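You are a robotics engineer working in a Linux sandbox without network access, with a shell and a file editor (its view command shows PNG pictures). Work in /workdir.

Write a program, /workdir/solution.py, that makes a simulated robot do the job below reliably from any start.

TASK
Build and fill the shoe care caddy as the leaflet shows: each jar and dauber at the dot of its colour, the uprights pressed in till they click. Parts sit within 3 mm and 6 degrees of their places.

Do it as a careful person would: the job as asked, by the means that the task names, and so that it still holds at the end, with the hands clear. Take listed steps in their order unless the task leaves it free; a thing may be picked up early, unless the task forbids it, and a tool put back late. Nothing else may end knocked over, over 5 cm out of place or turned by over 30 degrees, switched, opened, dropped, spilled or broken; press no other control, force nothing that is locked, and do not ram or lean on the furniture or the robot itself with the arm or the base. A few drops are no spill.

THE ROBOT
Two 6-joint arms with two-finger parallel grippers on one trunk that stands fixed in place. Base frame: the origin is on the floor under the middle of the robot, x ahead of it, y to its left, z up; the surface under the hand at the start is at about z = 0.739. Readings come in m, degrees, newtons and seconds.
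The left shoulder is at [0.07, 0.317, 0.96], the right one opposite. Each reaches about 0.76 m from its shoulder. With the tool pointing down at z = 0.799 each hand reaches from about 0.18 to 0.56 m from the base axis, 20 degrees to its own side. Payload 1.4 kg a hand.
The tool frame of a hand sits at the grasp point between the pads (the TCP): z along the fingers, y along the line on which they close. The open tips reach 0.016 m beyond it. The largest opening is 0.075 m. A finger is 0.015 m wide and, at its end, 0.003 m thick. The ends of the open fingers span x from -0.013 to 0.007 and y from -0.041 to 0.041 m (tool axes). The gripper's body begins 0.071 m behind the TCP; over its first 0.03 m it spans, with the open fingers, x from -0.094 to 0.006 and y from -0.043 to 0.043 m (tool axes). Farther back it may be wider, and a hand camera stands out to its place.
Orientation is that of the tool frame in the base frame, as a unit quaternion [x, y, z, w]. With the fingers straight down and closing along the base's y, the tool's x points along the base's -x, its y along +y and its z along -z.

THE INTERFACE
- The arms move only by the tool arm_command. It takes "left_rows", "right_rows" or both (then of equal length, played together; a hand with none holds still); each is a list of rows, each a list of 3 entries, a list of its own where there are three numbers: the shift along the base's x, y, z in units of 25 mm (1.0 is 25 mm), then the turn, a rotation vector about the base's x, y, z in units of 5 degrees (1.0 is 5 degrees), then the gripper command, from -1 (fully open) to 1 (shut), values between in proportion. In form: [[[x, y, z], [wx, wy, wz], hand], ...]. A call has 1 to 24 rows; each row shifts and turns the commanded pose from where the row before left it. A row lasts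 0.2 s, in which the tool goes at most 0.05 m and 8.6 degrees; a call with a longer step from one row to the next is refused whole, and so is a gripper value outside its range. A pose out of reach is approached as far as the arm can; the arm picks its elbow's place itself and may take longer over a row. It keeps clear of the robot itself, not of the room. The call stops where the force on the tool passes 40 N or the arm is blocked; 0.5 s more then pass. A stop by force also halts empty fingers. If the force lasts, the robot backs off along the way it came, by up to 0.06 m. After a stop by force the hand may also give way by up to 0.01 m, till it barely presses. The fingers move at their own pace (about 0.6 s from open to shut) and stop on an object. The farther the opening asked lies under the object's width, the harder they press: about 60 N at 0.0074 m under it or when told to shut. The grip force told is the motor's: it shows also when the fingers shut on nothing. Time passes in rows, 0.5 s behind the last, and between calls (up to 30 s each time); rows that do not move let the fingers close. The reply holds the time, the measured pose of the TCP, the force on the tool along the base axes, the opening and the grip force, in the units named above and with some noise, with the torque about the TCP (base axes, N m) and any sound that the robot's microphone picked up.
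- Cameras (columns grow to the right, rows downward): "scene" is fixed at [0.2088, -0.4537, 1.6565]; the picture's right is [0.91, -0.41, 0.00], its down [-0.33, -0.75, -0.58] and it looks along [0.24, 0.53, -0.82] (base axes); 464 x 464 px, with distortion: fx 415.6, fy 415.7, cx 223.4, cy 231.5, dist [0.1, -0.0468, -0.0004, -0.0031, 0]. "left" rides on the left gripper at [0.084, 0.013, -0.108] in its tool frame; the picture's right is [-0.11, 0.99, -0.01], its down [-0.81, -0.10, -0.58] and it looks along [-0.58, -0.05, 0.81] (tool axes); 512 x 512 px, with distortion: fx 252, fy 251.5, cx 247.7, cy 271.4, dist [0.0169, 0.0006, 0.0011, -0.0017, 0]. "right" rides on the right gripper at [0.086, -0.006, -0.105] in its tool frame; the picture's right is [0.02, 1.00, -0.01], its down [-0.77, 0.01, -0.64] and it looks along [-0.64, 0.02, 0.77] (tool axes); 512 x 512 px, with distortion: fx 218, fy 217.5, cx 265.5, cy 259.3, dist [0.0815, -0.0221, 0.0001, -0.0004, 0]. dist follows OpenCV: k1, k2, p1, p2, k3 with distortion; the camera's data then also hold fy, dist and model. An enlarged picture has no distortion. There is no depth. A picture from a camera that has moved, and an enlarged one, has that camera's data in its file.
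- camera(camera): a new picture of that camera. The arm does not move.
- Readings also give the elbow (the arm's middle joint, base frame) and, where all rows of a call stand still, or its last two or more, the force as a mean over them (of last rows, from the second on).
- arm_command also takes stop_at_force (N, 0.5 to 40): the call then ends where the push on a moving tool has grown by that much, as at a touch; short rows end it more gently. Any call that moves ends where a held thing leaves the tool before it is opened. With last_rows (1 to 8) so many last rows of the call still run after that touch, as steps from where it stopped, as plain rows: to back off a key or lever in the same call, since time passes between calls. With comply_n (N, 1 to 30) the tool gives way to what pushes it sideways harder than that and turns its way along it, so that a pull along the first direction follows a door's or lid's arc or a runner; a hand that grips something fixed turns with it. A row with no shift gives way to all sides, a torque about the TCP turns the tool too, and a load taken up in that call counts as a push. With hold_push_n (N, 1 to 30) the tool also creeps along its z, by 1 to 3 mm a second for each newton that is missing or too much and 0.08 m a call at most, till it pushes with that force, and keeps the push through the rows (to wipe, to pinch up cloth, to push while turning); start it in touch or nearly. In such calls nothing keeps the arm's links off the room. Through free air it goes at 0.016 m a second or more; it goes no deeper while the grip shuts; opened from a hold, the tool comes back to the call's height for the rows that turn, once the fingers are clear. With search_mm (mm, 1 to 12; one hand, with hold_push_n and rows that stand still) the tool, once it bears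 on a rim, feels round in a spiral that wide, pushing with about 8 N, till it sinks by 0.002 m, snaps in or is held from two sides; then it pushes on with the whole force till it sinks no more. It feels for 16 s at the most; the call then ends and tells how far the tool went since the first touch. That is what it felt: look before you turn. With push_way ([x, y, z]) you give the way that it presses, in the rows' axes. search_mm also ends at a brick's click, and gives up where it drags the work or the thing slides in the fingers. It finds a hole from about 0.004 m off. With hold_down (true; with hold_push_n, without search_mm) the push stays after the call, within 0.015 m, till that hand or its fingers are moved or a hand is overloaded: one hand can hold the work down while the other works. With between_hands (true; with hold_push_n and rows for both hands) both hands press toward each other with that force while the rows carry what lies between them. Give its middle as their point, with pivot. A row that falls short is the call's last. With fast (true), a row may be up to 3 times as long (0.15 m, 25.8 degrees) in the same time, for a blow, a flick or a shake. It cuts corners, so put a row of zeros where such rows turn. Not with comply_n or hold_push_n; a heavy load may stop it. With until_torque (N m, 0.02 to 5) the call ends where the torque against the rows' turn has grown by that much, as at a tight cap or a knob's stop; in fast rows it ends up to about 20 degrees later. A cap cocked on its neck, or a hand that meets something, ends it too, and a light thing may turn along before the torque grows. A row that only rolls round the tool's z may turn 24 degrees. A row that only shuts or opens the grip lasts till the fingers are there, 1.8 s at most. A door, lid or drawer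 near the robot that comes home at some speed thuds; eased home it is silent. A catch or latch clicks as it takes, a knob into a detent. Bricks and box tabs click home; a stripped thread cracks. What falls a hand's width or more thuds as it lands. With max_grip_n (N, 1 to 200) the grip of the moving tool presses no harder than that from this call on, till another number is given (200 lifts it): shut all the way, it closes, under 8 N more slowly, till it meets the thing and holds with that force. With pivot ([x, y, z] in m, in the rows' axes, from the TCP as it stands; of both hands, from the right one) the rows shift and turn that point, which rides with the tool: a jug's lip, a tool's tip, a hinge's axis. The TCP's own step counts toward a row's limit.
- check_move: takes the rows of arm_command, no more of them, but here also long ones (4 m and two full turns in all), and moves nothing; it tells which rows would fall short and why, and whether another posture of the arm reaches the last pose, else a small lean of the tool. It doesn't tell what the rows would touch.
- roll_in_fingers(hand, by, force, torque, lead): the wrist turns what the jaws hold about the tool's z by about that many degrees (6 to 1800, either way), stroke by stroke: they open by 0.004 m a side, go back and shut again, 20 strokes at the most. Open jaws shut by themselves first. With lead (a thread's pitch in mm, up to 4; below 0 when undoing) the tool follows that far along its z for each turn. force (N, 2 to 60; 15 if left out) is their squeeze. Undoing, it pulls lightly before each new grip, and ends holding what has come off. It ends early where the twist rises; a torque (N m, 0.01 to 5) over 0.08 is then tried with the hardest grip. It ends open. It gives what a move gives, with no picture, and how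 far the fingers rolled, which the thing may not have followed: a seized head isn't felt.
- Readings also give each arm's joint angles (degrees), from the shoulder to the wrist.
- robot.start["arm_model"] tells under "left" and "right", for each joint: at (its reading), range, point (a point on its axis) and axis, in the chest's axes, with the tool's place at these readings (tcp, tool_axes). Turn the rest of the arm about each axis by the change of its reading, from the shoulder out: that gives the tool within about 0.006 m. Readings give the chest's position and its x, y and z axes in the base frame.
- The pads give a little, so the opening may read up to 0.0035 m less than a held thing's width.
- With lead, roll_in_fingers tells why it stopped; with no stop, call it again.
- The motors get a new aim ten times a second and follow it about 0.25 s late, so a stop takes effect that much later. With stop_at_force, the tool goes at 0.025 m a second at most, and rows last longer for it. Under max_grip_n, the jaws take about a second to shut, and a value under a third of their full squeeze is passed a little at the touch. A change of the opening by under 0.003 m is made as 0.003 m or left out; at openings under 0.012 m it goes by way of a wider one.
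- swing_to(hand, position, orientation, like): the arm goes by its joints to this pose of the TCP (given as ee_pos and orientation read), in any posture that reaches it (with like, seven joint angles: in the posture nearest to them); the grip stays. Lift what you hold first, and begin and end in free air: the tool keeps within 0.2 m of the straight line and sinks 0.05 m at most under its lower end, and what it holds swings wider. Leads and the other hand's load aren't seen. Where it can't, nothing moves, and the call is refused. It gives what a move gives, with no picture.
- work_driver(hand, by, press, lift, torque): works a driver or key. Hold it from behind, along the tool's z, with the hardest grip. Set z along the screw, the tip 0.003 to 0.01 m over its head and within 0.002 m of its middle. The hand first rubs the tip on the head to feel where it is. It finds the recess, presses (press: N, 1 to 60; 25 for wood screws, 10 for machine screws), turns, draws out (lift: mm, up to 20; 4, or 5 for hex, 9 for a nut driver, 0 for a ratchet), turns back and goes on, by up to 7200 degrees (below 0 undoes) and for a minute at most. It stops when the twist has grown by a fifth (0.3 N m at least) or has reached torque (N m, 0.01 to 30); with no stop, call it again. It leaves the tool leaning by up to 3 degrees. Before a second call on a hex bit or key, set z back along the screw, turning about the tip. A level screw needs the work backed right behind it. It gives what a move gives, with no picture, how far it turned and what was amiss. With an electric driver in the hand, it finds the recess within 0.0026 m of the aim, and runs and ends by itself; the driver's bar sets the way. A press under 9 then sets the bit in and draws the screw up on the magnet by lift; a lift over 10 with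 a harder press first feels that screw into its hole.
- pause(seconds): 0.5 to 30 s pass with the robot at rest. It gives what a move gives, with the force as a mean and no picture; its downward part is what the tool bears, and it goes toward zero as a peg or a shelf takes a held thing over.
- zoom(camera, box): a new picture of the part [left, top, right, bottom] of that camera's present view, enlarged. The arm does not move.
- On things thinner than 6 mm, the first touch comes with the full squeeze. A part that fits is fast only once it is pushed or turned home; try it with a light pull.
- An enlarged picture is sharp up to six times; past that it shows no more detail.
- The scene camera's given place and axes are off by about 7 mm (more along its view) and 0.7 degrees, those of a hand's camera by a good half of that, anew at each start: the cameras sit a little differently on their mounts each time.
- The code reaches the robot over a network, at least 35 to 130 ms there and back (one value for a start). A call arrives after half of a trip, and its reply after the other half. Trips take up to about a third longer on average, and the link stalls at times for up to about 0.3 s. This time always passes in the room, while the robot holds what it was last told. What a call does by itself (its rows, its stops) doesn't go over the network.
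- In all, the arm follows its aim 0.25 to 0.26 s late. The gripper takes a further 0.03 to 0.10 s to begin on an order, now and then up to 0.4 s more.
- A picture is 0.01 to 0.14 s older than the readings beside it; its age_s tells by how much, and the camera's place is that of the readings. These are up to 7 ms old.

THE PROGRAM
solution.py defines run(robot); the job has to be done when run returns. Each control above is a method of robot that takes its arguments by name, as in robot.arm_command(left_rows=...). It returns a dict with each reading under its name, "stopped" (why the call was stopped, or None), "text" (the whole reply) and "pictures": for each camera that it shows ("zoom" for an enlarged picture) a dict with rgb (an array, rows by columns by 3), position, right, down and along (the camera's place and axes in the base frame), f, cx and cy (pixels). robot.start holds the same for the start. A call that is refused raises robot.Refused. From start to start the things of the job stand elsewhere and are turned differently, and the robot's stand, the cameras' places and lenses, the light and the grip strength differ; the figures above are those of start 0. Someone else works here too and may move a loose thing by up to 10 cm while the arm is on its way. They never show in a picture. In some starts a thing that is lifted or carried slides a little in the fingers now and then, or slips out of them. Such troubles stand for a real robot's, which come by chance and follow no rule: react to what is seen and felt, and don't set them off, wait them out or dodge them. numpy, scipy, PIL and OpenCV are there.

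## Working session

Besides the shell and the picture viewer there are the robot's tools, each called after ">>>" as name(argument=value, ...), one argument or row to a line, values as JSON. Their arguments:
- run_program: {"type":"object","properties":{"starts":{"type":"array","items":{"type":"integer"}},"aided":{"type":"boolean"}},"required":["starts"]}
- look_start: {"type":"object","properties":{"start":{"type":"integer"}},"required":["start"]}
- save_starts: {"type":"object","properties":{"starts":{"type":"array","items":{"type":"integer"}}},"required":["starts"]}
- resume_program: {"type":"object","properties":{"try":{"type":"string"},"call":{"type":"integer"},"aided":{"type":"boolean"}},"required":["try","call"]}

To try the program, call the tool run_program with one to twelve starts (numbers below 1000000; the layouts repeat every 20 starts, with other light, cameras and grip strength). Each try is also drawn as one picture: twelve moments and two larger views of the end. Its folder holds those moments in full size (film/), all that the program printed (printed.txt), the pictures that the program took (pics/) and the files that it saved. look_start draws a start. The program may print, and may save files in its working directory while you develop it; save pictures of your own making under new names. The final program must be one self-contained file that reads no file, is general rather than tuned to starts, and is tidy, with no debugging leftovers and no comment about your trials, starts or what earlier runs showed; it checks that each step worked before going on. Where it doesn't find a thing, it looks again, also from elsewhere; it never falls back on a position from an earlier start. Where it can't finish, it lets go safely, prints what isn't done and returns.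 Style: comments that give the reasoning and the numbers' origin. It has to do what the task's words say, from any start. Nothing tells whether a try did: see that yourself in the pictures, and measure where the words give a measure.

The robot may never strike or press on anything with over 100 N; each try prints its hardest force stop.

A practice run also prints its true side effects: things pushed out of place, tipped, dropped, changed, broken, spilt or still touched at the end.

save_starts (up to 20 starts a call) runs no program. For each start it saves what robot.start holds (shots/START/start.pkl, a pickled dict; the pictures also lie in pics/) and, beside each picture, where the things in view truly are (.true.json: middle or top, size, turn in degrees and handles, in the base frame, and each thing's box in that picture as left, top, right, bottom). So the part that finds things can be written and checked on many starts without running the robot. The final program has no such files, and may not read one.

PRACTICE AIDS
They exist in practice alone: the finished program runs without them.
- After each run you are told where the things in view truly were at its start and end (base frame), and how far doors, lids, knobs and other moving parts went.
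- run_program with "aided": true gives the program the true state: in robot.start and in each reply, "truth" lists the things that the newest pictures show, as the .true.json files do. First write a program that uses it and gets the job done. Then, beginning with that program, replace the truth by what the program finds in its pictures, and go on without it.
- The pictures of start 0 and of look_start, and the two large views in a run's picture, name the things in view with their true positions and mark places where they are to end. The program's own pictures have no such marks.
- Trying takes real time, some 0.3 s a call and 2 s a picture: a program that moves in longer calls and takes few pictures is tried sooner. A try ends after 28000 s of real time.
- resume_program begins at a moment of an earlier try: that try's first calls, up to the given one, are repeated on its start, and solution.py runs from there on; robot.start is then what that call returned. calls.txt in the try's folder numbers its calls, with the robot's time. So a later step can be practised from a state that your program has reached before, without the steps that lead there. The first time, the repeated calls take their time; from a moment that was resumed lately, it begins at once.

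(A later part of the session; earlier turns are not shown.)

```bash
cd /workdir && cat src/00_head.py src/10_geometry.py src/25_kit.py
```

```text
"""Build and fill the shoe care caddy."""
import collections
import contextlib
import functools
import itertools

import cv2
import numpy as np
from scipy import ndimage
from scipy.optimize import least_squares
from scipy.spatial import ConvexHull
from scipy.spatial.transform import Rotation


class Trouble(Exception):
    """A step did not work. The text says what was seen or felt."""


class NoWay(Trouble):
    """A move could not be planned, so nothing has moved."""
# ------------------------------------------------------------------------------------------------
# Poses are 4 x 4 matrices in metres and radians. Most helpers also take whole stacks of them.
# ------------------------------------------------------------------------------------------------
MM = 0.001
DEG = np.pi / 180
X, Y, Z = 0, 1, 2
UP = np.array([0.0, 0.0, 1.0])
RANDOM = np.random.default_rng(0)
inverse = np.linalg.inv


def length(vectors):
    return np.linalg.norm(vectors, axis=-1)


def unit(vectors):
    return vectors / (length(vectors)[..., None] + 1e-12)


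def shift(step):
    step = np.asarray(step, float)
    pose = np.tile(np.eye(4), step.shape[:-1] + (1, 1))
    pose[..., :3, 3] = step
    return pose


def spin(axis, angle):
    angle = np.asarray(angle, float)
    pose = np.tile(np.eye(4), angle.shape + (1, 1))
    u, v = (axis + 1) % 3, (axis + 2) % 3
    pose[..., u, u] = pose[..., v, v] = np.cos(angle)
    pose[..., v, u] = np.sin(angle)
    pose[..., u, v] = -np.sin(angle)
    return pose


def place(pose, point):
    """One point, carried by a pose or by each pose of a stack."""
    return pose[..., :3, :3] @ np.asarray(point, float) + pose[..., :3, 3]


def apply(pose, points):
    """A list of points, carried by a pose or by each pose of a stack."""
    return points @ np.swapaxes(pose[..., :3, :3], -1, -2) + pose[..., None, :3, 3]


def nudge(change):
    """The pose for six numbers: a shift and a rotation vector."""
    pose = shift(change[:3])
    pose[:3, :3] = cv2.Rodrigues(np.array(change[3:], float))[0]
    return pose


def twist(pose):
    """The six numbers of a pose; undoes nudge."""
    return np.r_[pose[:3, 3], Rotation.from_matrix(pose[:3, :3]).as_rotvec()]


def difference(start, end):
    """Shift and turn from one pose to another, along the base's axes."""
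    return np.r_[end[:3, 3] - start[:3, 3], twist(end @ inverse(start))[3:]]


def advance(pose, change):
    """A pose shifted, and turned about its own origin, along the base's axes; undoes difference."""
    return shift(pose[:3, 3]) @ nudge(change) @ shift(-pose[:3, 3]) @ pose


def heading(pose):
    return np.arctan2(pose[..., Y, X], pose[..., X, X])


def spread(millimetres, degrees):
    """Six standard deviations from one or three for the shift and one or three for the turn."""
    return np.r_[np.ones(3) * millimetres * MM, np.ones(3) * degrees * DEG]


def grid(*axes):
    """All combinations of the given values, one in each row."""
    return np.array(list(itertools.product(*axes)), float)
# ------------------------------------------------------------------------------------------------
# The kit, in mm as measured in enlarged pictures, for a box 277.5 mm long. All parts of a kit share
# one scale, which the calibration finds. The box's frame lies under its middle, with x along it and
# y towards the thick wall. Each part's frame lies at the end that goes in first, with z out of it.
# ------------------------------------------------------------------------------------------------
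BOX_LENGTH, BOX_WIDTH, BOX_HEIGHT, BOX_FLOOR = 277.5, 161.8, 36.0, 7.8
SPINE_Y = -8.0                      # the line of the long divider, the uprights and the bar
SHORT_X, MORTISE_X = 33.7, 121.0
DOT_X = (-67.45, 0.0, 67.45)        # the jars' dots and the daubers' holes
JAR_Y, BRUSH_Y, DAUBER_Y = -41.1, 24.8, 67.9
SMALL_DOT_OFFSET = 16.1             # from a dauber's hole to its dot, along x


def box_shape(scale):
    inside = (BOX_FLOOR, BOX_HEIGHT)
    hollows = [(-98.7, 98.7, -70.9, 55.1, *inside),
               (-103.55, 103.55, SPINE_Y - 3.15, SPINE_Y + 3.15, *inside)]
    for side in (-1, 1):
        hollows += [(side * SHORT_X - 3.15, side * SHORT_X + 3.15, -75.7, -70.9, *inside),
                    (side * MORTISE_X - 8.3, side * MORTISE_X + 8.3,
                     SPINE_Y - 20.4, SPINE_Y + 20.4, *inside)]
    body = (-BOX_LENGTH / 2, BOX_LENGTH / 2, -BOX_WIDTH / 2, BOX_WIDTH / 2, 0, BOX_HEIGHT)
    marks = [mark for x in DOT_X for mark in (
        ring((x, DAUBER_Y, BOX_HEIGHT), 5.3),
        ring((x + SMALL_DOT_OFFSET, DAUBER_Y, BOX_HEIGHT), 5.2),
        ring((x, JAR_Y, BOX_FLOOR), 11.65))]
    wood = blocks([body], hollows)
    # The contact shadow blurs the edges that lie on the table, so they are left out.
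    wood.edges = wood.edges[wood.edges[:, :2, Z].any(1)]
    return Shape(scale, wood, *marks)


DIVIDER_THICKNESS, DIVIDER_HEIGHT = 4.7, 28.0
SHORT_SLOT_Y = 29.2                 # the slot of a short divider, from its middle
SHOULDER, PEG_HOLE, UPRIGHT_HEIGHT = 114.7, 136.2, 149.9
BAR_WIDTH, BAR_THICKNESS = 35.8, 16.0
PEG_SHAFT = 41.1
PEG_TIP_Y = 21.7                    # beyond the spine; the head is then 1.5 mm short of the bar
RACK_FLOOR = 4.7                    # parts in a rack stand this far above the table
CREAMS = ("red", "brown", "black")
ON_FACE, ON_SIDE, UPSIDE_DOWN = spin(Y, 90 * DEG), spin(X, 90 * DEG), spin(X, 180 * DEG)


def plank(along_x, along_y, low, high, x=0.0, y=0.0):
    return (x - along_x / 2, x + along_x / 2, y - along_y / 2, y + along_y / 2, low, high)


def brush_back():
    """A plank with rounded corners and a rounded upper edge."""
    outlines = []
    for inset, height in ((0, 24.9), (0, 42.2), (0.9, 44.4), (3.1, 45.3)):
        corner = apply(spin(Z, np.pi / 32), circle(height * UP, 11.2 - inset))
        outlines.append(corner + np.sign(corner) * (80.8, 11.7, 0))
    return convex(np.vstack(outlines))


# Shut jaws square what they hold, so a hand that comes in rolled has another pose on it afterwards.
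GRIP = np.dtype([("taking", float, (4, 4)), ("holding", float, (4, 4)), ("width", float), ("cost", float)])
PAD, TIP = 8.0, 16.0                # the middle of the pads' ends and the tips, beyond the TCP


def pinches(points, width, yaws=(0,), lean=60, roll=0, depth=PAD, cost=0.0, scale=1.0):
    """Tool poses in a part's frame that close on these points, along y at a yaw of 0.

    The tool leans about the closing line and rolls across it by up to so many degrees. The first
    point is the best one.
    """
    index, *angles = grid(range(len(points)), yaws, np.linspace(-roll, roll, roll // 12 * 2 + 1),
                          np.linspace(-lean, lean, lean // 7 * 2 + 1)).T
    yaw, roll, lean = np.array(angles) * DEG
    grips = np.zeros(len(index), GRIP)
    for stage, angle in (("taking", roll), ("holding", 0)):
        grips[stage] = (shift(np.array(points)[index.astype(int)] * scale * MM) @ spin(Z, yaw)
                        @ spin(X, angle) @ spin(Y, np.pi + lean) @ shift(-depth * MM * UP))
    grips["width"] = width * scale * MM
    grips["cost"] = cost + length(np.subtract(points, points[0]))[index.astype(int)] / 40
    return grips


class Kind:
    """What parts of one kind share. Lengths are given in mm at the nominal scale.

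    turns: how many turns about z leave it as it was; laid_out: its pose over the table at first;
    fallen: the other ways in which it can lie; rack: the height of its rack; grips: to carry it;
    holds: to slide it on the table; entry: how far it goes into its seat; play: how far off the
    middle it may be and still go in.
    """

    def __init__(self, name, scale, shape, turns, grips, entry=BOX_HEIGHT - BOX_FLOOR, play=2.0,
                 laid_out=np.eye(4), fallen=(), rack=0.0, holds=()):
        self.name, self.shape = name, shape
        self.turns = spin(Z, np.arange(turns) * 2 * np.pi / turns)
        self.grips, self.holds = (np.concatenate([np.zeros(0, GRIP), *each]) for each in (grips, holds))
        self.entry, self.play, self.rack = np.array([entry, play, rack]) * scale * MM
        self.rests = [shift((scale - 1) * laid_out[:3, 3]) @ laid_out]
        self.rests += [shift(-apply(turn, shape.corners)[:, Z].min() * UP) @ turn for turn in fallen]
        self.on_table = self.rests[1:] if rack else self.rests
        # Small balls along its edges stand for it while it is moved.
        index = np.unique(np.rint(shape.points / (10 * MM)), axis=0, return_index=True)[1]
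        self.balls = np.c_[shape.points[index], np.full(len(index), 2 * MM)]


def kinds_of_parts(scale):
    pinch = functools.partial(pinches, scale=scale)
    # Shut fingertips that bear on a flat top draw a thing near that the jaws cannot reach round.
    bear_on = functools.partial(pinch, width=0, yaws=range(0, 180, 30), lean=42, roll=72, depth=TIP)
    level, racked = np.eye(4), shift(RACK_FLOOR * MM * UP)
    on_head = spin(X, 87 * DEG)         # a stick with a head lies on both, a little off level
    kinds = {}

    def add(name, pieces, **facts):
        kinds[name] = Kind(name, scale, Shape(scale, *pieces), **facts)

    kinds["box"] = Kind("box", scale, box_shape(scale), turns=1, grips=[], holds=[
        pinch([(x, DAUBER_Y, 22) for x in (-20, 30)], 25.8, (0, 180)),
        pinch([(x, -75.9, 22) for x in (0, -60, 60)], 10, (0, 180)),
        pinch([(x, y, 22) for x in (-118.7, 118.7) for y in (28, -44)], 40, (90, 270))])
    add("long divider",
        [blocks([plank(204.9, DIVIDER_THICKNESS, 0, DIVIDER_HEIGHT)],
                [plank(6.2, DIVIDER_THICKNESS, 13.5, DIVIDER_HEIGHT, x=x) for x in (-SHORT_X, SHORT_X)])],
        turns=2, play=0.8, laid_out=racked, rack=15, fallen=[level, ON_SIDE],
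        grips=[pinch([(x, 0, 21) for x in (0, -55, 55)], DIVIDER_THICKNESS)])
    add("short divider",
        [blocks([plank(DIVIDER_THICKNESS, 75.6, 0, DIVIDER_HEIGHT)],
                [plank(DIVIDER_THICKNESS, 6.2, 0, 14.5, y=SHORT_SLOT_Y)])],
        turns=1, play=0.75, laid_out=racked, rack=15, fallen=[level, ON_FACE],
        grips=[pinch([(0, 0, 21)], DIVIDER_THICKNESS, (90, 270))])
    add("brush",
        [blocks([plank(171, 38, 0, 24.9)]).painted("black"), brush_back().painted("dark wood")],
        turns=2, fallen=[spin(X, 82 * DEG), UPSIDE_DOWN],
        grips=[pinch([(x, 0, 39.5) for x in (0, -20, 20)], 45.8)],
        holds=[pinch([(x, 0, 34) for x in (40, 70)], 48, (0, 180), lean=70, roll=24, depth=11)])
    add("jar",
        [turned((22.8, 0), (23.7, 2.6)).painted("cream"),
         turned((23.7, 2.6), (23.7, 25.5)).painted(None),
         turned((25, 25.5), (25, 42.8), (23.4, 45.5)).painted("cream")],
        turns=24, fallen=[ON_SIDE, UPSIDE_DOWN],
        grips=[pinch([(0, 0, 38.5)], 50)],
        holds=[pinch([(0, 0, z) for z in (36, 28)], 54, lean=70, roll=36, depth=12)])
    add("dauber",
        [turned((4.2, 0), (5, 1.2), (5, 60.8)),
         turned((6, 60.8), (12.5, 66.4), (12.5, 80.6)).painted("cream"),
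         turned((10.6, 80.6), (10.3, 97.8)).painted("cream")],
        turns=24, play=0.8, laid_out=racked, rack=26, fallen=[on_head],
        grips=[pinch([(0, 0, 72)], 25)])
    add("upright",
        [blocks([plank(15.7, 39.7, 0, SHOULDER), plank(15.7, 19.7, SHOULDER, UPRIGHT_HEIGHT)]),
         *[ring((0, y, PEG_HOLE), 4.3, Y) for y in (-9.85, 9.85)]],
        turns=2, play=0.5, laid_out=racked, rack=26, fallen=[level, ON_FACE, ON_SIDE],
        grips=[pinch([(0, 0, 125)], 15.7, [90]), pinch([(0, 0, 130)], 19.7, cost=0.2)])
    add("bar",
        [blocks([plank(285.6, BAR_WIDTH, 0, BAR_THICKNESS)],
                [plank(17.3, 21.2, 0, BAR_THICKNESS, x=x) for x in (-MORTISE_X, MORTISE_X)])],
        turns=2, entry=UPRIGHT_HEIGHT - SHOULDER, play=0.75, fallen=[ON_SIDE],
        grips=[pinch([(x, 0, 11) for x in (0, -25, 25)], BAR_WIDTH),
               pinch([(x, 0, 15.5) for x in (0, -25, 25)], BAR_WIDTH, roll=14, cost=2)],
        holds=[bear_on([(x, 0, BAR_THICKNESS) for x in (0, -40, 40)])])
    add("peg",
        [turned((2.6, 0), (4, 4.1), (4, PEG_SHAFT)),
         turned((8, PEG_SHAFT), (8, 55.3), (6.6, 56.7)).painted("blue")],
        turns=24, entry=31.5, play=1.2, laid_out=shift(11.8 * MM * UP) @ ON_SIDE, rack=6,
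        fallen=[on_head, UPSIDE_DOWN], grips=[pinch([(0, 0, 50)], 16, lean=126, depth=11)])
    return kinds
```

```bash
cd /workdir && cat src/40_arm.py src/50_room.py
```

```text
# ------------------------------------------------------------------------------------------------
# The arms. Axes, lengths and ranges are those of robot.start["arm_model"], with the angles counted
# from the posture that has the upper arm upright and the forearm and the hand straight ahead.
# ------------------------------------------------------------------------------------------------
JOINT_AXES = (Z, Y, Y, Y, Z, X)
JOINT_STEPS = ((0, 0, 0), (0.02, 0, 0), (0, 0, 0.264), (0.245, 0, 0.06), (0.074, 0, 0),
               (0.0353, 0, 0))
WRIST_TO_TOOL = shift((0.131, 0, -0.044)) @ spin(Y, 90 * DEG)
JOINT_LOW = np.array([-148, -88, -68, -88, -88, -118]) * DEG    # at -76 the elbow is straight
JOINT_HIGH = np.array([148, 118, 85, 88, 88, 118]) * DEG
# N m per radian: the force readings against the joints' give when the tool bears on something.
JOINT_STIFFNESS = np.array([80.0, 80.0, 80.0, 10.0, 10.0, 10.0])
WIDEST = 0.075
# What the calibration finds: the joints' offsets, their give under the arm's own weight (per N m,
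# behind the motors' readings), the pose of the arm's foot and that of the camera on its bracket.
# The usual values and their spreads come from fitting this model to measured camera poses.
OFFSETS, GIVE, FOOT, BRACKET = slice(0, 6), slice(6, 10), slice(10, 16), slice(16, 22)
USUAL_CALIBRATION = np.r_[np.zeros(6), 0.05, 0.05, 0.35, 0.85, 0, 0, 0, 0, -0.8, np.zeros(7)] * DEG
CALIBRATION_SPREAD = np.r_[np.array([0.8, 0.8, 0.8, 3, 2, 3, 0.03, 0.05, 0.3, 0.3]) * DEG,
                           spread((9, 2, 2), (0.25, 0.6, 0.01)), spread(4, 0.4)]


def finger_balls():
    """Balls (x, y, z, radius) that fill one finger, in the tool's frame with the pad on y = 0."""
    # Height along the tool, back edge and thickness in mm, from a side view of the finger.
    outline = ((14.5, -6, 3), (8, -11, 4.5), (0, -17, 6), (-10, -25, 9), (-21, -35, 13),
               (-33, -48, 17), (-46, -72, 21), (-60, -92, 24))
    return np.array([(x, thick / 2, z, thick / 2) for z, back, thick in outline
                     for x in np.linspace(back + thick / 2, 6.5 - thick / 2,
                                          int((6.5 - back) / max(thick, 6.5)) + 1)]) * MM


FINGER_BALLS = finger_balls()
# The gripper's body as the robot's description gives it, its motor and the camera's stalk.
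HAND_BALLS = np.vstack([grid((-80, -56, -32, -8), (-28, 0, 28), [-80], [20]),
                        grid([-44], [0], (-112, -140, -166), [35]),
                        grid((10, 30, 50, 70), [0], [-120], [9])]) * MM
# By the joint whose frame they ride on: upper arm, forearm, wrist motor.
LINK_BALLS = {1: grid([0], [0], (50, 105, 160, 215, 264), [48]) * MM,
              2: np.array([(50, 0, 50, 48), (100, 0, 60, 44), (150, 0, 60, 44), (200, 0, 60, 44),
                           (245, 0, 60, 46)]) * MM,
              3: np.array([(30, 0, 35, 42), (74, 0, 62, 42)]) * MM}
FINGER_COUNT = 2 * len(FINGER_BALLS)
HAND_COUNT = FINGER_COUNT + len(HAND_BALLS) + 1


def joint_frames(foot, joints):
    """The frames of the six joints and of the tool."""
    frame, frames = foot, []
    for index, (axis, step) in enumerate(zip(JOINT_AXES, JOINT_STEPS)):
        frame = frame @ shift(step) @ spin(axis, joints[..., index])
        frames.append(frame)
    return frames + [frame @ WRIST_TO_TOOL]


def solve_joints(foot, tool):
    """The joints for a tool pose, elbow up. Out of reach, the elbow comes out beyond its range."""
    wrist = inverse(foot) @ tool @ inverse(shift(JOINT_STEPS[5]) @ WRIST_TO_TOOL)
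    x, y, z = np.moveaxis(wrist[..., :3, 3], -1, 0)
    swing = np.arctan2(y, x)
    turn = spin(Z, -swing) @ wrist
    pitch = np.arctan2(-turn[..., Z, X], turn[..., X, X])
    out = np.hypot(x, y) - JOINT_STEPS[1][X] - JOINT_STEPS[4][X] * np.cos(pitch)
    up = z + JOINT_STEPS[4][X] * np.sin(pitch)
    upper, fore = length(np.array(JOINT_STEPS[2:4]))
    bend = np.arccos(np.clip((out ** 2 + up ** 2 - upper ** 2 - fore ** 2) / (2 * upper * fore), -1, 1))
    lean = np.arctan2(out, up) - np.arctan2(fore * np.sin(bend), upper + fore * np.cos(bend))
    elbow = bend - np.arctan2(JOINT_STEPS[3][X], JOINT_STEPS[3][Z])
    return np.stack([swing, lean, elbow, pitch - lean - elbow,
                     np.arcsin(np.clip(turn[..., Y, X], -1, 1)),
                     np.arctan2(-turn[..., Y, Z], turn[..., Y, Y])], -1)


def joint_room(joints):
    """How far the joint nearest to an end of its range is from it."""
    return np.minimum(joints - JOINT_LOW, JOINT_HIGH - joints).min(-1)


def weight_torques(joints):
    """N m on the second to fifth joint, for estimated link masses of 1.5, 1, 0.8 and 0.7 kg."""
    lean, fore, pitch = np.moveaxis(np.cumsum(joints[..., 1:4], -1), -1, 0)
    wrist = (1 + 0.5 * np.cos(joints[..., 4])) * np.cos(pitch) + 0.2 * np.sin(pitch)
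    elbow = wrist + 4.8 * np.cos(fore) + 1.4 * np.sin(fore)
    return np.stack([elbow + 8.4 * np.sin(lean), elbow, wrist,
                     -0.5 * np.sin(pitch) * np.sin(joints[..., 4])], -1)


def carry_balls(frame, balls):
    centres = apply(frame, balls[..., :3])
    return np.concatenate([centres, np.broadcast_to(balls[..., 3:], centres.shape[:-1] + (1,))], -1)


class Arm:
    """One arm. Joints are as its motors read them; poses are true ones, by the calibration."""

    def __init__(self, robot, name):
        self.robot, self.name = robot, name
        self.side = 1 if name == "left" else -1
        self.shoulder = np.array([0.06, 0.3 * self.side, 0.96])
        self.calibration = USUAL_CALIBRATION
        self.other = None
        self.held = None
        self.clicks = 0                     # how many have been heard
        self.read(robot.start)
        self.aim = self.stated_tool         # the pose last commanded, which rows count from
        self.opening = WIDEST               # the opening last commanded
        picture = robot.start["pictures"][name]
        self.focal, self.centre = picture["f"], np.array([picture["cx"], picture["cy"]])
        self.picture_size = len(picture["rgb"])
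        self.stated_mount = inverse(self.stated_tool) @ stated_camera(picture)

    def read(self, reply):
        angles = reply[f"{self.name}_joint angles"]
        self.joints = np.array([-self.side * angles[0], angles[1], angles[3] - 90, angles[4],
                                self.side * (angles[5] - 90), -self.side * angles[6]]) * DEG
        self.stated_tool = shift(reply[f"{self.name}_ee_pos"])
        self.stated_tool[:3, :3] = Rotation.from_quat(reply[f"{self.name}_orientation"]).as_matrix()
        self.width = reply[f"{self.name}_grip_width"]
        self.clicks += any(line.startswith("heard") and ("snap" in line or "click" in line)
                           for line in reply["text"].splitlines())

    def mirrored(self, degrees):
        """Joints for this arm from angles that are written for the right one."""
        return np.asarray(degrees) * (-self.side, 1, 1, 1, -self.side, -self.side) * DEG

    @property
    def foot(self):
        return shift(self.shoulder) @ nudge(self.calibration[FOOT])

    def joint_error(self, joints):
        error = np.zeros(joints.shape) + self.calibration[OFFSETS]
        error[..., 1:5] += self.calibration[GIVE] * weight_torques(joints)
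        return error

    def frames(self, joints):
        return joint_frames(self.foot, joints + self.joint_error(joints))

    def stated(self, joints):
        """The tool's pose as the robot states it in this posture."""
        return joint_frames(shift(self.shoulder), joints)[-1]

    def joints_for(self, tool):
        true = solve_joints(self.foot, tool)
        return true - self.joint_error(true - self.calibration[OFFSETS])

    def room(self, joints):
        """Room to the joints' ends, which bound both what is commanded and where a joint truly is."""
        return np.minimum(joint_room(joints), joint_room(joints + self.joint_error(joints)))

    def correction(self, joints):
        """What turns a pose as the robot states it into the true one, in this posture."""
        return self.frames(joints)[-1] @ inverse(self.stated(joints))

    def true_camera(self, joints, stated):
        return self.correction(joints) @ stated @ nudge(self.calibration[BRACKET])

    @property
    def tool(self):
        return self.correction(self.joints) @ self.stated_tool

    @property
    def lead(self):
        """How far the command is ahead of the reading. The joints are springs, so it tells the push."""
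        return difference(self.stated_tool, self.aim)

    def pressing(self, joints, force):
        """The pose to command so that the fingertips bear on something with this force."""
        *frames, tool = joint_frames(shift(self.shoulder), joints)
        torques = [np.cross(place(tool, TIP * MM * UP) - frame[:3, 3], force) @ frame[:3, axis]
                   for frame, axis in zip(frames, JOINT_AXES)]
        return self.stated(joints + torques / JOINT_STIFFNESS)

    @property
    def mount(self):
        return self.stated_mount @ nudge(self.calibration[BRACKET])

    def hand_balls(self, width):
        """Fingers, body and camera in the tool's frame, for one opening or for several."""
        camera = np.r_[place(self.mount, -12 * MM * UP), 15 * MM]
        balls = np.vstack([FINGER_BALLS, FINGER_BALLS * (1, -1, 1, 1), HAND_BALLS, camera])
        apart = np.zeros(balls.shape)
        apart[:FINGER_COUNT, Y] = np.sign(balls[:FINGER_COUNT, Y]) / 2
        return balls + np.multiply.outer(width, apart)

    def balls(self, joints, width):
        """Balls that fill the hand, then the upper arm, the forearm and the wrist."""
        frames = self.frames(joints)
        return np.concatenate([carry_balls(frames[-1], self.hand_balls(width))]
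                              + [carry_balls(frames[joint], balls)
                                 for joint, balls in LINK_BALLS.items()], -2)

    def play(self, aims):
        """Commands these stated poses in turn, as far as the joints go; a stop is trouble."""
        rows = []
        for aim in self.stated(np.clip(solve_joints(shift(self.shoulder), np.array(aims)),
                                       JOINT_LOW, JOINT_HIGH)):
            change = difference(self.aim, aim)
            # A little under the interface's limits for a row, 50 mm and 8.6 degrees.
            count = int(max(length(change[:3]) / 0.045, length(change[3:]) / (8 * DEG))) + 1
            rows += [[(change[:3] / count / 0.025).tolist(), (change[3:] / count / (5 * DEG)).tolist(),
                      float(np.clip(1 - 2 * self.opening / WIDEST, -1, 1))]] * count
            self.aim = aim
        for first in range(0, len(rows), 24):
            reply = self.robot.arm_command(**{f"{self.name}_rows": rows[first:first + 24]})
            self.read(reply)
            self.other.read(reply)
            # Either way the robot drops the rows that are left, and counts anew from where it is.
            if reply["stopped"] or "out of reach" in reply["text"]:
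                self.aim = self.stated_tool
                raise Trouble(f"the {self.name} arm was stopped: {reply['stopped'] or 'out of reach'}")

    def sweep(self, postures):
        """Goes through these postures along straight lines in joint space."""
        steps = joint_steps([self.joints, *postures], 5 * DEG)
        # Half a step at each end eases the soft joints into and out of the move.
        steps = np.vstack([steps[:2].mean(0), steps[1:-1], steps[-2:].mean(0), steps[-1]])
        self.play(self.stated(steps))

    def glide(self, tool, step=8 * MM):
        """Goes straight to a pose, a step in each row.

        The command keeps the lead that it has over the reading. That makes up for sag and friction,
        so each repeat comes closer.
        """
        change = difference(self.stated_tool, self.stated(self.joints_for(tool)))
        count = int(max(length(change[:3]) / step, length(change[3:]) / (4 * DEG))) + 1
        self.play([advance(self.aim, change * (row + 1) / count) for row in range(count)])

    def settle(self, tool, tolerance=0.8 * MM):
        for _ in range(5):
            if length(difference(self.tool, tool) * (1, 1, 1, 0.05, 0.05, 0.05)) < tolerance:
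                break
            self.glide(tool)

    def set_jaws(self, opening):
        self.opening = min(opening, WIDEST)
        self.play([self.aim])

    def zoom(self, middle, half):
        half = int(np.clip(half, self.picture_size / 12, self.picture_size / 2))
        column, row = np.clip(middle, half, self.picture_size - half).astype(int).tolist()
        reply = self.robot.zoom(camera=self.name,
                                box=[column - half, row - half, column + half, row + half])
        return View(reply["pictures"]["zoom"], self)

    def look_at(self, points, margin):
        """A picture just wide enough for these points and a margin (m) round them."""
        local = apply(inverse(self.tool @ self.mount), points)
        depth = np.maximum(local[:, 2:], 0.03)
        pixels = np.vstack([(local[:, :2] + side * margin) / depth for side in (-1, 1)])
        pixels = np.clip(pixels * self.focal + self.centre, 0, self.picture_size)
        return self.zoom((pixels.min(0) + pixels.max(0)) / 2, np.ptp(pixels, axis=0).max() / 2)

    def look_round(self):
        """The two upper corners of the camera's view, enlarged; the gripper fills the rest."""
        return [self.zoom((column, 0), 0.29 * self.picture_size) for column in (0, self.picture_size)]


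def joint_steps(postures, step):
    """The postures with more in between, so that no joint turns by more than a step."""
    legs = [np.linspace(start, end, int(np.abs(end - start).max() / step) + 2)[1:]
            for start, end in zip(postures, postures[1:])]
    return np.vstack([postures[0], *legs])
# ------------------------------------------------------------------------------------------------
# What is known of the room, and how the arms get through it.
# ------------------------------------------------------------------------------------------------
CELL = 2 * MM                               # of the maps of the table
MAP_ORIGIN = np.array([-0.05, -0.85])       # the maps cover what the arms reach ahead of the robot
MAP_CELLS = (480, 850)
TALLEST = 0.19                              # an upright in its stand, and 25 mm to spare
PARKED = (10, -12, 13, 77, 0, 0)            # hand high and drawn in, in front of its shoulder
# Free of walls before anything is seen: the robot's own stand and the space between its hands.
FREE_AT_FIRST = np.array([(x, side * y) for x, y in ((-0.2, 0.42), (0.13, 0.42), (0.36, 0.36), (0.54, 0.2))
                          for side in (-1, 1)])


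class Thing:
    def __init__(self, name, shape, pose=None):
        self.name, self.shape, self.pose = name, shape, pose

    @property
    def middle(self):
        return place(self.pose, self.shape.middle)

    @property
    def corners(self):
        return apply(self.pose, self.shape.corners)

    def distance(self, points):
        return self.shape.distances(apply(inverse(self.pose), points)).min(-1)


class Part(Thing):
    """A part of the kit. Once it is in the box, it moves with the box."""

    def __init__(self, kind, colour=None, goal=None):
        self.box = None
        super().__init__(f"{colour} {kind.name}" if colour else kind.name, kind.shape)
        self.kind, self.colour = kind, colour
        self.goal = goal            # its place in the box's frame
        self.racked = True          # still as it was laid out
        self.mates = []             # the parts that it goes onto or into
        self.done = False
        self.in_hand = None         # its pose in the tool's frame while it is held

    @property
    def pose(self):
        return self.box.pose @ self.local if self.box else self.local

    @pose.setter
    def pose(self, pose):
        self.local = inverse(self.box.pose) @ pose if self.box else pose

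    def tie_to(self, box):
        self.box, self.pose = box, self.pose


def cells_at(points):
    """Indices into the maps of the table."""
    index = np.clip(np.rint((points[..., :2] - MAP_ORIGIN) / CELL), 0, np.array(MAP_CELLS) - 1)
    return tuple(np.moveaxis(index.astype(int), -1, 0))


def fill_cells(cells, points, value):
    """Fills the outline of the points on a map."""
    outline = np.rint((points[:, 1::-1] - MAP_ORIGIN[::-1]) / CELL).astype(np.int32)
    cv2.fillConvexPoly(cells, cv2.convexHull(outline), value)


def beyond(edges, points):
    """How far each point is outside a convex outline on the table; negative inside."""
    return (points[..., :2] @ edges[:, :2].T + edges[:, 2]).max(-1)


def gap_between(balls, others):
    """The narrowest gap between each set of balls and one other set."""
    centres = balls[..., :3].astype(np.float32)
    squares = ((centres ** 2).sum(-1)[..., None] + (others[:, :3] ** 2).sum(-1).astype(np.float32)
               - 2 * centres @ others[:, :3].T.astype(np.float32))
    return ((np.sqrt(np.maximum(squares, 0)) - others[:, 3].astype(np.float32)).min(-1)
            - balls[..., 3]).min(-1)


def gap_to_things(balls, things, plenty=0.05):
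    """The narrowest gap between each set of balls and the things, if it is less than plenty."""
    gaps = np.full(balls.shape[:-1], plenty)
    for thing in things:
        near = length(balls[..., :3] - thing.middle) - balls[..., 3] < thing.shape.radius + plenty
        near &= balls[..., Z] - balls[..., 3] < thing.corners[:, Z].max() + plenty
        gaps[near] = np.minimum(gaps[near], thing.distance(balls[near][:, :3]) - balls[near][:, 3])
    return gaps.min(-1)


class Room:
    def __init__(self, robot):
        self.arms = left, right = Arm(robot, "left"), Arm(robot, "right")
        left.other, right.other = right, left
        self.table = 0.739          # as the robot's description has it, till it is measured
        self.scale = 1.0
        self.box = Thing("box", box_shape(self.scale))
        self.parts = []
        self.walls = self.table_edges = ConvexHull(FREE_AT_FIRST).equations
        self.clutter = np.full(MAP_CELLS, TALLEST)      # heights of what is not a part of the kit
        self.racks = np.zeros(MAP_CELLS)                # heights of the racks that parts stood in
        self.bare = np.zeros(MAP_CELLS, bool)           # where the table is known to be empty
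        # The robot's platform, its mast and the feet of its arms, from pictures of the robot.
        self.stand = Thing("stand", Shape(1, blocks([
            (-135, 135, -405, 405, 600, 895), (-45, 45, -45, 45, 895, 1700),
            (5, 115, 245, 355, 895, 990), (5, 115, -355, -245, 895, 990)])), np.eye(4))

    def things(self, but=()):
        """The box and the parts that rest at a known place."""
        held = [arm.held for arm in self.arms]
        return [thing for thing in [self.box, *self.parts]
                if thing.pose is not None and thing not in held and thing not in but]

    def gap_to_room(self, balls, small=8 * MM):
        """Gap to the table, the walls and the clutter.

        Fingertips work right beside the parts, closer than the clutter is mapped, so low clutter
        does not count for their small balls.
        """
        clutter = self.clutter[cells_at(balls)]
        clutter = clutter * ((balls[..., 3] > small) | (clutter > 0.07))
        above = balls[..., Z] - self.table - clutter
        return (np.minimum(above, -beyond(self.walls, balls)) - balls[..., 3]).min(-1)

    def clearance(self, arm, joints, width, other=None, but=()):
        """The narrowest gap round the arm in each posture; other is the other arm's balls."""
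        balls = arm.balls(joints, width)
        hand, upper_arm = balls[..., :HAND_COUNT, :], balls[..., HAND_COUNT:HAND_COUNT + 5, :]
        if other is None:
            other = arm.other.balls(arm.other.joints, arm.other.width)
        camera = hand[..., -1:, :]
        folded = (length(camera[..., :3] - upper_arm[..., :3]) - camera[..., 3] - upper_arm[..., 3])
        # The robot refuses to come within 16 mm of its other arm and within 32 mm of its stand.
        itself = np.minimum.reduce([gap_between(balls, other) - 22 * MM, folded.min(-1) - 15 * MM,
                                    gap_to_things(hand, [self.stand], 0.09) - 35 * MM])
        return np.minimum.reduce([self.gap_to_room(balls), gap_to_things(balls, self.things(but)),
                                  itself])

    def route_clearance(self, arm, joints):
        """Like clearance, with what the hand holds."""
        gaps = self.clearance(arm, joints, arm.width if arm.held else max(arm.width, arm.opening))
        if arm.held:
            load = carry_balls(arm.frames(joints)[-1] @ arm.held.in_hand, arm.held.kind.balls)
            gaps = np.minimum.reduce([
                gaps, self.gap_to_room(load, 0), gap_to_things(load, self.things() + [self.stand]),
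                gap_between(load, arm.other.balls(arm.other.joints, arm.other.width))])
        return gaps

    def route(self, arm, goal):
        """Postures that lead to the goal: straight if that is clear, else by way of others."""
        ends = np.array([arm.joints, goal])
        at_ends = self.route_clearance(arm, ends) - 2 * MM
        tools = arm.frames(ends)[-1]

        def is_clear(postures, caution=1.0):
            steps = joint_steps(postures, 2.5 * DEG)
            away = length(arm.frames(steps)[-1][:, None, :3, 3] - tools[:, :3, 3])
            # The arm trails its aim and cuts corners: 18 mm, less only where it sets out or arrives.
            needed = np.minimum((at_ends + 0.1 * away).min(1), 18 * MM)
            return (self.route_clearance(arm, steps) > needed - (1 - caution) * np.abs(needed)).all()

        if is_clear(ends):
            return [goal]
        # A detour rises from both ends, draws in by leaning the upper arm back, and strays at random.
        for caution, wildness in itertools.product((1, 0.6), np.linspace(0.1, 1.5, 200)):
            rise, draw_in = RANDOM.uniform(0, min(1, 3 * wildness), (2, 3, 1))
            turns = (draw_in * (0, -25, 8, 10, 0, 0)
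                     + RANDOM.normal(size=(3, 6)) * wildness * np.array([[4], [15], [4]]))
            detour = np.linspace(*arm.joints_for(shift(0.14 * rise[:2] * UP) @ tools), 3) + turns * DEG
            detour = np.clip(detour, JOINT_LOW + 4 * DEG, JOINT_HIGH - 4 * DEG)
            if is_clear([arm.joints, *detour, goal], caution):
                return [*detour, goal]
        raise NoWay(f"there is no clear way for the {arm.name} arm")

    def travel(self, arm, goal):
        if np.abs(goal - arm.joints).max() > 1.5 * DEG:
            arm.sweep(self.route(arm, goal))

    def travel_to_best(self, arm, postures, worth):
        """Goes to the posture of most worth that there is a way to."""
        for goal in postures[np.argsort(-worth)[:6]]:
            with contextlib.suppress(NoWay):
                return self.travel(arm, goal)
        raise NoWay(f"there is no place for the {arm.name} hand to look from")

    def park(self, arm):
        self.travel(arm, arm.mirrored(PARKED))

    def free_arms(self):
        return [arm for arm in self.arms if not arm.held]
```

```bash
cd /workdir && cat src/65_plan.py src/70_handle.py
```

```text
# ------------------------------------------------------------------------------------------------
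# Planning: which hand takes a part, and how. Costs have no unit; 1 is about what a tool that leans
# by 45 degrees costs, and what cannot be done costs infinity.
# ------------------------------------------------------------------------------------------------
BACKED_OFF = shift(-45 * MM * UP)           # along the tool, before a grip and after it
LIFT = 45 * MM * UP                         # clears the deepest rack with room to spare
HOVER = 20 * MM                             # over its seat, where a carried part arrives
TAKING_GAP, LEAVING_GAP = 7 * MM, 3 * MM    # between each open jaw and the part
REGRIP_COST = 3.0

Leg = collections.namedtuple("Leg", "arm grip start end")


def opening_for(grips, gap):
    return np.minimum(grips["width"] + 2 * gap * (grips["width"] > 0), WIDEST)


def taking_gap(part):
    """In the box there is no more room than the hand had when it let go."""
    return LEAVING_GAP if part.box else TAKING_GAP


def posture_costs(room, arm, tools, openings, but=None):
    """What it costs to pass through all the tool poses along the first axis.

    Obstacles count only if a list of those things that do not count is given.
    """
    joints = arm.joints_for(tools)
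    spare = arm.room(joints).min(0)
    lean = np.arccos(np.clip(-tools[0, ..., Z, Z], -1, 1))
    costs = np.where(spare > 2 * DEG, 6 * DEG / np.maximum(spare, DEG) + (lean / (45 * DEG)) ** 2, np.inf)
    within = np.isfinite(costs)
    if but is not None and within.any():
        parked = arm.other.balls(arm.other.mirrored(PARKED), 0)[FINGER_COUNT:]
        openings = np.broadcast_to(openings, joints.shape[:-1])
        gaps = room.clearance(arm, joints[:, within], openings[:, within], parked, but).min(0)
        costs[within] += np.where(gaps > MM, 4 * MM / np.maximum(gaps, MM), np.inf)
    return costs


class Stop:
    """A pose at which a part is taken or left, with the cost of that for each arm and each grip."""

    def __init__(self, room, part, grips, pose, lift, gap, but=None, stage="holding"):
        self.poses = pose @ part.kind.turns
        tools = self.poses[:, None] @ grips[stage]
        tools = np.stack([tools, shift(lift) @ tools, tools, tools @ BACKED_OFF])
        openings = np.array([opening_for(grips, each) for each in (0, 0, gap, gap)])[:, None]
        costs = np.array([posture_costs(room, arm, tools, openings, but) for arm in room.arms])
        self.costs, self.best_turn = costs.min(1), costs.argmin(1)

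    def pose_for(self, choice):
        """Of the poses that look alike, the one that suits this arm and grip best."""
        return self.poses[self.best_turn[choice]]


def way_out(room, part, pose):
    """The step that frees a part: back the way it came if it is in its seat, else up."""
    seat = room.box.pose @ part.goal
    return seat[:3, :3] @ LIFT if length(pose[:3, 3] - seat[:3, 3]) < part.kind.entry + 5 * MM else LIFT


def taking_stop(room, part, pose, but=None):
    return Stop(room, part, part.kind.grips, pose, way_out(room, part, pose), taking_gap(part), but, "taking")


def seat_stop(room, part, grips, box_pose, but=None):
    seat = box_pose @ part.goal
    return Stop(room, part, grips, seat, seat[:3, Z] * (part.kind.entry + HOVER), LEAVING_GAP, but)


def present_grip(arm):
    return np.array([(*[inverse(arm.held.in_hand)] * 2, arm.width, 0)], GRIP)


def grip_costs(room, part, grips):
    """The grips' own costs for each arm; the hand's body and camera must keep off the part."""
    own = [Thing(part.name, part.shape, np.eye(4))]
    gaps = np.array([gap_to_things(carry_balls(grips["taking"], arm.hand_balls(0)[FINGER_COUNT:]), own)
                     for arm in room.arms])
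    return np.where(gaps > 4 * MM, grips["cost"], np.inf)


def cheapest(costs):
    return np.unravel_index(np.argmin(costs), costs.shape)


def free_space(room, but):
    """For each map cell, how far it is from the nearest thing, clutter or edge of the table."""
    return ndimage.distance_transform_edt(room.bare & ~footprints(room.things(but) + [room.stand], 0)) * CELL


def space_round(space, part, poses):
    return space[cells_at(apply(poses, part.kind.balls[:, :3]))].min(-1)


def free_poses(room, part, rest, margin):
    """Random poses on the table between the arms that leave this margin round the part."""
    x, y, yaw = RANDOM.uniform((0.18, -0.45, -np.pi), (0.6, 0.45, np.pi), (12000, 3)).T
    centred = shift(place(rest, part.shape.middle) * (-1, -1, 0)) @ rest
    poses = shift(np.c_[x, y, np.full(len(x), room.table)]) @ spin(Z, yaw) @ centred
    return poses[space_round(free_space(room, [part]), part, poses) > margin]


def plan_carry(room, part, holder=None, but=()):
    """The cost of getting a part into its seat, and the first leg of the way.

    The leg ends at the seat (None) if one grip does it all. Else it ends on the table, where the
    part can be taken anew, by either hand.
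    """
    grips, but = part.kind.grips, [part, *but]
    if holder:
        grips = np.append(grips, present_grip(holder))
    own = grip_costs(room, part, grips)
    if holder:
        own[:, -1] = np.inf
        taking = np.full(own.shape, np.inf)
        taking[room.arms.index(holder), -1] = 0
    else:
        start = taking_stop(room, part, part.pose, but)
        taking = start.costs + own
    seating = seat_stop(room, part, grips, room.box.pose, but).costs
    options = [(taking + seating, None)]
    if np.isfinite(taking.min()) and (taking + seating).min() > taking.min() + seating.min() + REGRIP_COST:
        spots = [Stop(room, part, grips, pose, LIFT, TAKING_GAP, but)
                 for pose in free_poses(room, part, part.kind.on_table[0], 25 * MM)[:80]]
        # Work back from the seat: first with one stop on the table, then with two.
        for _ in range(2):
            onward = [spot.costs + REGRIP_COST + (spot.costs + own + seating).min() for spot in spots]
            seating = np.min([seating, *onward], 0)
        options += [(taking + costs, spot) for costs, spot in zip(onward, spots)]
    costs, spot = min(options, key=lambda option: option[0].min())
    choice = cheapest(costs)
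    return costs[choice], Leg(room.arms[choice[0]], grips[choice[1]],
                              None if holder else start.pose_for(choice), spot and spot.pose_for(choice))


def slide_path(start, end):
    """Poses along a straight slide on the table, no more than 10 mm and 4 degrees apart."""
    change = difference(start, end)
    shares = np.linspace(0, 1, int(max(length(change[:2]) / 0.01, abs(change[5]) / (4 * DEG))) + 2)
    return (shift(start[:3, 3] + shares[:, None] * change[:3] * (1, 1, 0)) @ spin(Z, shares * change[5])
            @ shift(-start[:3, 3]) @ start)


def lane_is_free(space, part, start, end):
    """The lane has to be 10 mm wider than the part, or no tighter than where it starts."""
    margins = space_round(space, part, slide_path(start, end))
    return margins.min() > np.clip(margins[0] - 2 * CELL, 0, 10 * MM)


def slide_leg(room, part, start, end, but=()):
    """The cost of a slide with the best arm and hold for it, and that leg."""
    holds = np.tile(part.kind.holds, len(part.kind.turns))
    holds["taking"] = (part.kind.turns[:, None] @ part.kind.holds["taking"]).reshape(-1, 4, 4)
    path = slide_path(start, end)
    tools = path[np.linspace(0, len(path) - 1, 6).astype(int), None] @ holds["taking"]
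    tools = np.vstack([tools, tools[[0, -1]] @ BACKED_OFF])
    costs = grip_costs(room, part, holds) + [
        posture_costs(room, arm, tools, opening_for(holds, TAKING_GAP), [part, *but]) for arm in room.arms]
    choice = cheapest(costs)
    return costs[choice], Leg(room.arms[choice[0]], holds[choice[1]], start, end)


def plan_draw(room, part, but=()):
    """The first of one or two slides that bring a far part within easy reach, or None."""
    grips, but = part.kind.grips, [part, *but]
    seating = seat_stop(room, part, grips, room.box.pose, but).costs + grip_costs(room, part, grips)
    seating = np.minimum(seating, seating.min() + REGRIP_COST)

    def cost_of(way, but=None):
        # The part may fall short by a fifth, and it strays on the way, so each 0.15 m counts as 1.
        there, short = [(taking_stop(room, part, end, but).costs + seating).min()
                        for end in (way[-1], shift(0.2 * (way[-2] - way[-1])[:3, 3]) @ way[-1])]
        return np.clip(short, there, there + 4) + len(way) + length(np.diff(way, axis=0)[:, :3, 3]).sum() / 0.15

    def onward(way, count):
        steps = RANDOM.uniform(-0.25, (0.03, 0.25, 0), (count, 3)) * (1, 1, 0)
        return [[*way, end] for end in shift(steps[length(steps) > 0.025]) @ way[-1]
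                if lane_is_free(space, part, way[-1], end)]

    space, present_cost = free_space(room, but), cost_of([part.pose, part.pose], but)
    straight = onward([part.pose], 300)
    for ways in (straight, (bent for way in straight[:25] for bent in onward(way, 30))):
        for way in sorted(ways, key=cost_of)[:20]:
            if cost_of(way, but) + 2 < present_cost:
                cost, leg = slide_leg(room, part, *way[:2], but)
                if np.isfinite(cost):
                    return leg
    return None


def plan_box_move(room):
    """One or two slides that bring the box to where the parts go in with the least trouble."""
    box, space = room.box, free_space(room, [room.box])
    takings = {}
    for part in room.parts:
        if part.pose is not None and not part.done:
            costs = taking_stop(room, part, part.pose, [part, box]).costs
            # A part that is out of reach now will be drawn near, and can then be taken in any way.
            takings[part] = (np.minimum(costs - costs.min(), REGRIP_COST) if costs.min() < np.inf else 0
                             ) + grip_costs(room, part, part.kind.grips)

    def work(pose, but=None):
        return sum(min((costs + seat_stop(room, part, part.kind.grips, pose, but).costs).min(), 50)
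                   for part, costs in takings.items())

    poses = free_poses(room, box, np.eye(4), 15 * MM)
    margins = space_round(space, box, poses)
    roomy = [pose for pose in poses[np.argsort(-margins)[:300]] if lane_is_free(space, box, box.pose, pose)]
    stretch = np.maximum(*[length(poses[:, :3, 3] - arm.shoulder) for arm in room.arms])
    ends = poses[np.argsort(stretch)[:120]]
    # All are sifted by reach alone; the best ones then count the stand and the clutter too.
    ends, kit = sorted(ends, key=work)[:40], room.things()
    costs, present_cost = np.array([work(end, kit) for end in ends]), work(box.pose, kit)
    print("BOX", len(poses), round(present_cost, 1), np.sort(costs)[:2].round(1))
    for index in np.argsort(costs)[:np.sum(costs < present_cost - 3)]:
        for halts in [[], *([pose] for pose in roomy[:60])]:
            way = list(itertools.pairwise([box.pose, *halts, ends[index]]))
            if lane_is_free(space, box, *way[-1]):
                prices, legs = zip(*[slide_leg(room, box, *each) for each in way])
                if max(prices) < 5:
                    return legs
    return []
# ------------------------------------------------------------------------------------------------
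# Taking parts, sliding them and putting them down.
# ------------------------------------------------------------------------------------------------
def close_in(room, part, leg):
    """Brings the open hand to the grip, after a last look at the part from just before it."""
    arm, grip, part.pose = leg.arm, leg.grip["taking"], leg.start
    room.park(arm.other)
    arm.opening = opening_for(leg.grip, taking_gap(part))
    room.travel(arm, arm.joints_for(part.pose @ grip @ BACKED_OFF))
    arm.settle(part.pose @ grip @ BACKED_OFF, 3 * MM)
    edges, pose = fit_resting(room, part, [arm.look_at(part.corners, 0.02)], 2, 4)
    print("LAST LOOK", round(edges, 2), (difference(part.pose, pose) / spread(1, 1)).round(1))
    if edges < 0.6:
        raise Trouble(f"the {part.name} is not where it was")
    part.pose = pose
    arm.glide(pose @ grip @ shift(-18 * MM * UP))
    arm.settle(pose @ grip @ shift(-10 * MM * UP), 2 * MM)


def grasp(arm, part, grip):
    arm.settle(part.pose @ grip["taking"])
    arm.set_jaws(0)
    print("GRASP", round(arm.width * 1000, 1), round(grip["width"] * 1000, 1))
    # The pads give, so the opening reads up to 3.5 mm short.
    if not max(grip["width"] - 6 * MM, 1.5 * MM) < arm.width < grip["width"] + 4 * MM:
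        raise Trouble(f"the jaws closed to {arm.width / MM:.0f} mm, which is not the {part.name}")
    arm.held, part.in_hand = part, inverse(grip["holding"])


def let_go(arm):
    arm.held = None
    arm.set_jaws(max(arm.width + 2 * LEAVING_GAP + 2 * MM, 13 * MM))
    arm.glide(arm.tool @ BACKED_OFF)


def pick_up(room, part, leg):
    close_in(room, part, leg)
    grasp(leg.arm, part, leg.grip)
    part.racked = False
    part.tie_to(None)
    start, lift = leg.arm.tool, way_out(room, part, part.pose)
    # In short stages, each aimed anew, so that the part does not cant in its rack and lift it.
    for share in (0.15, 0.3, 0.55, 1):
        leg.arm.glide(shift(share * lift) @ start, 5 * MM)


def put_down(room, part, leg):
    arm = leg.arm
    room.park(arm.other)
    room.travel(arm, arm.joints_for(shift(LIFT) @ leg.end @ inverse(part.in_hand)))
    arm.settle(shift(8 * MM * UP) @ leg.end @ inverse(part.in_hand), 1.5 * MM)
    # The part may have slid in the fingers, so it is lowered till the arm stops following.
    free_lead = arm.lead
    for _ in range(12):
        if (arm.lead - free_lead)[Z] > -6 * MM:
            arm.glide(shift(-4 * MM * UP) @ arm.tool, 2 * MM)
    arm.play([advance(arm.stated_tool, free_lead)])
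    part.pose = leg.end
    let_go(arm)


def set_aside(room, arm):
    """Lays what the hand holds on a free spot, in whichever way suits the grip."""
    part, grip, choice = arm.held, present_grip(arm), (room.arms.index(arm), 0)
    spots = [Stop(room, part, grip, pose, LIFT, TAKING_GAP, [part])
             for rest in part.kind.on_table for pose in free_poses(room, part, rest, 25 * MM)[:40]]
    spot = min(spots, key=lambda spot: spot.costs[choice], default=None)
    if spot is None or np.isinf(spot.costs[choice]):
        raise Trouble(f"there is no place to lay the {part.name}")
    put_down(room, part, Leg(arm, grip[0], None, spot.pose_for(choice)))


def back_away(room, arm):
    """Gets a hand clear after a step has failed, and notes if it has lost its part."""
    if arm.held and arm.width < 1.5 * MM:
        arm.held.pose, arm.held = None, None
    if room.route_clearance(arm, arm.joints) < 8 * MM or (arm.opening == 0 and not arm.held):
        if arm.held:
            arm.glide(shift(way_out(room, arm.held, arm.tool @ arm.held.in_hand)) @ arm.tool)
        else:
            let_go(arm)


def slide(room, part, leg):
    arm, hold = leg.arm, leg.grip["taking"]
    close_in(room, part, leg)
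    if leg.grip["width"]:
        grasp(arm, part, leg.grip)
        path = slide_path(part.pose, leg.end)
        for pose in [*path[::4], path[-1], path[-1]]:
            arm.glide(shift(2 * MM * UP) @ pose @ hold)
        arm.glide(shift(-2 * MM * UP) @ arm.tool)
        let_go(arm)
    else:
        arm.settle(part.pose @ hold, 1.5 * MM)
        # 8 N is well over the joints' friction; about half of that is then needed to draw.
        down, along = -8 * UP, 3 * unit(difference(part.pose, leg.end)[:3])
        postures = arm.joints_for(slide_path(part.pose, leg.end) @ hold)
        arm.play([*(arm.pressing(postures[0], share * down) for share in (0.3, 0.6, 1, 1)),
                  *(arm.pressing(joints, down + along) for joints in postures),
                  *(arm.pressing(postures[-1], share * down) for share in (1, 1, 0.5, 0))])
        arm.glide(shift(30 * MM * UP) @ arm.tool)
    part.pose = leg.end
```

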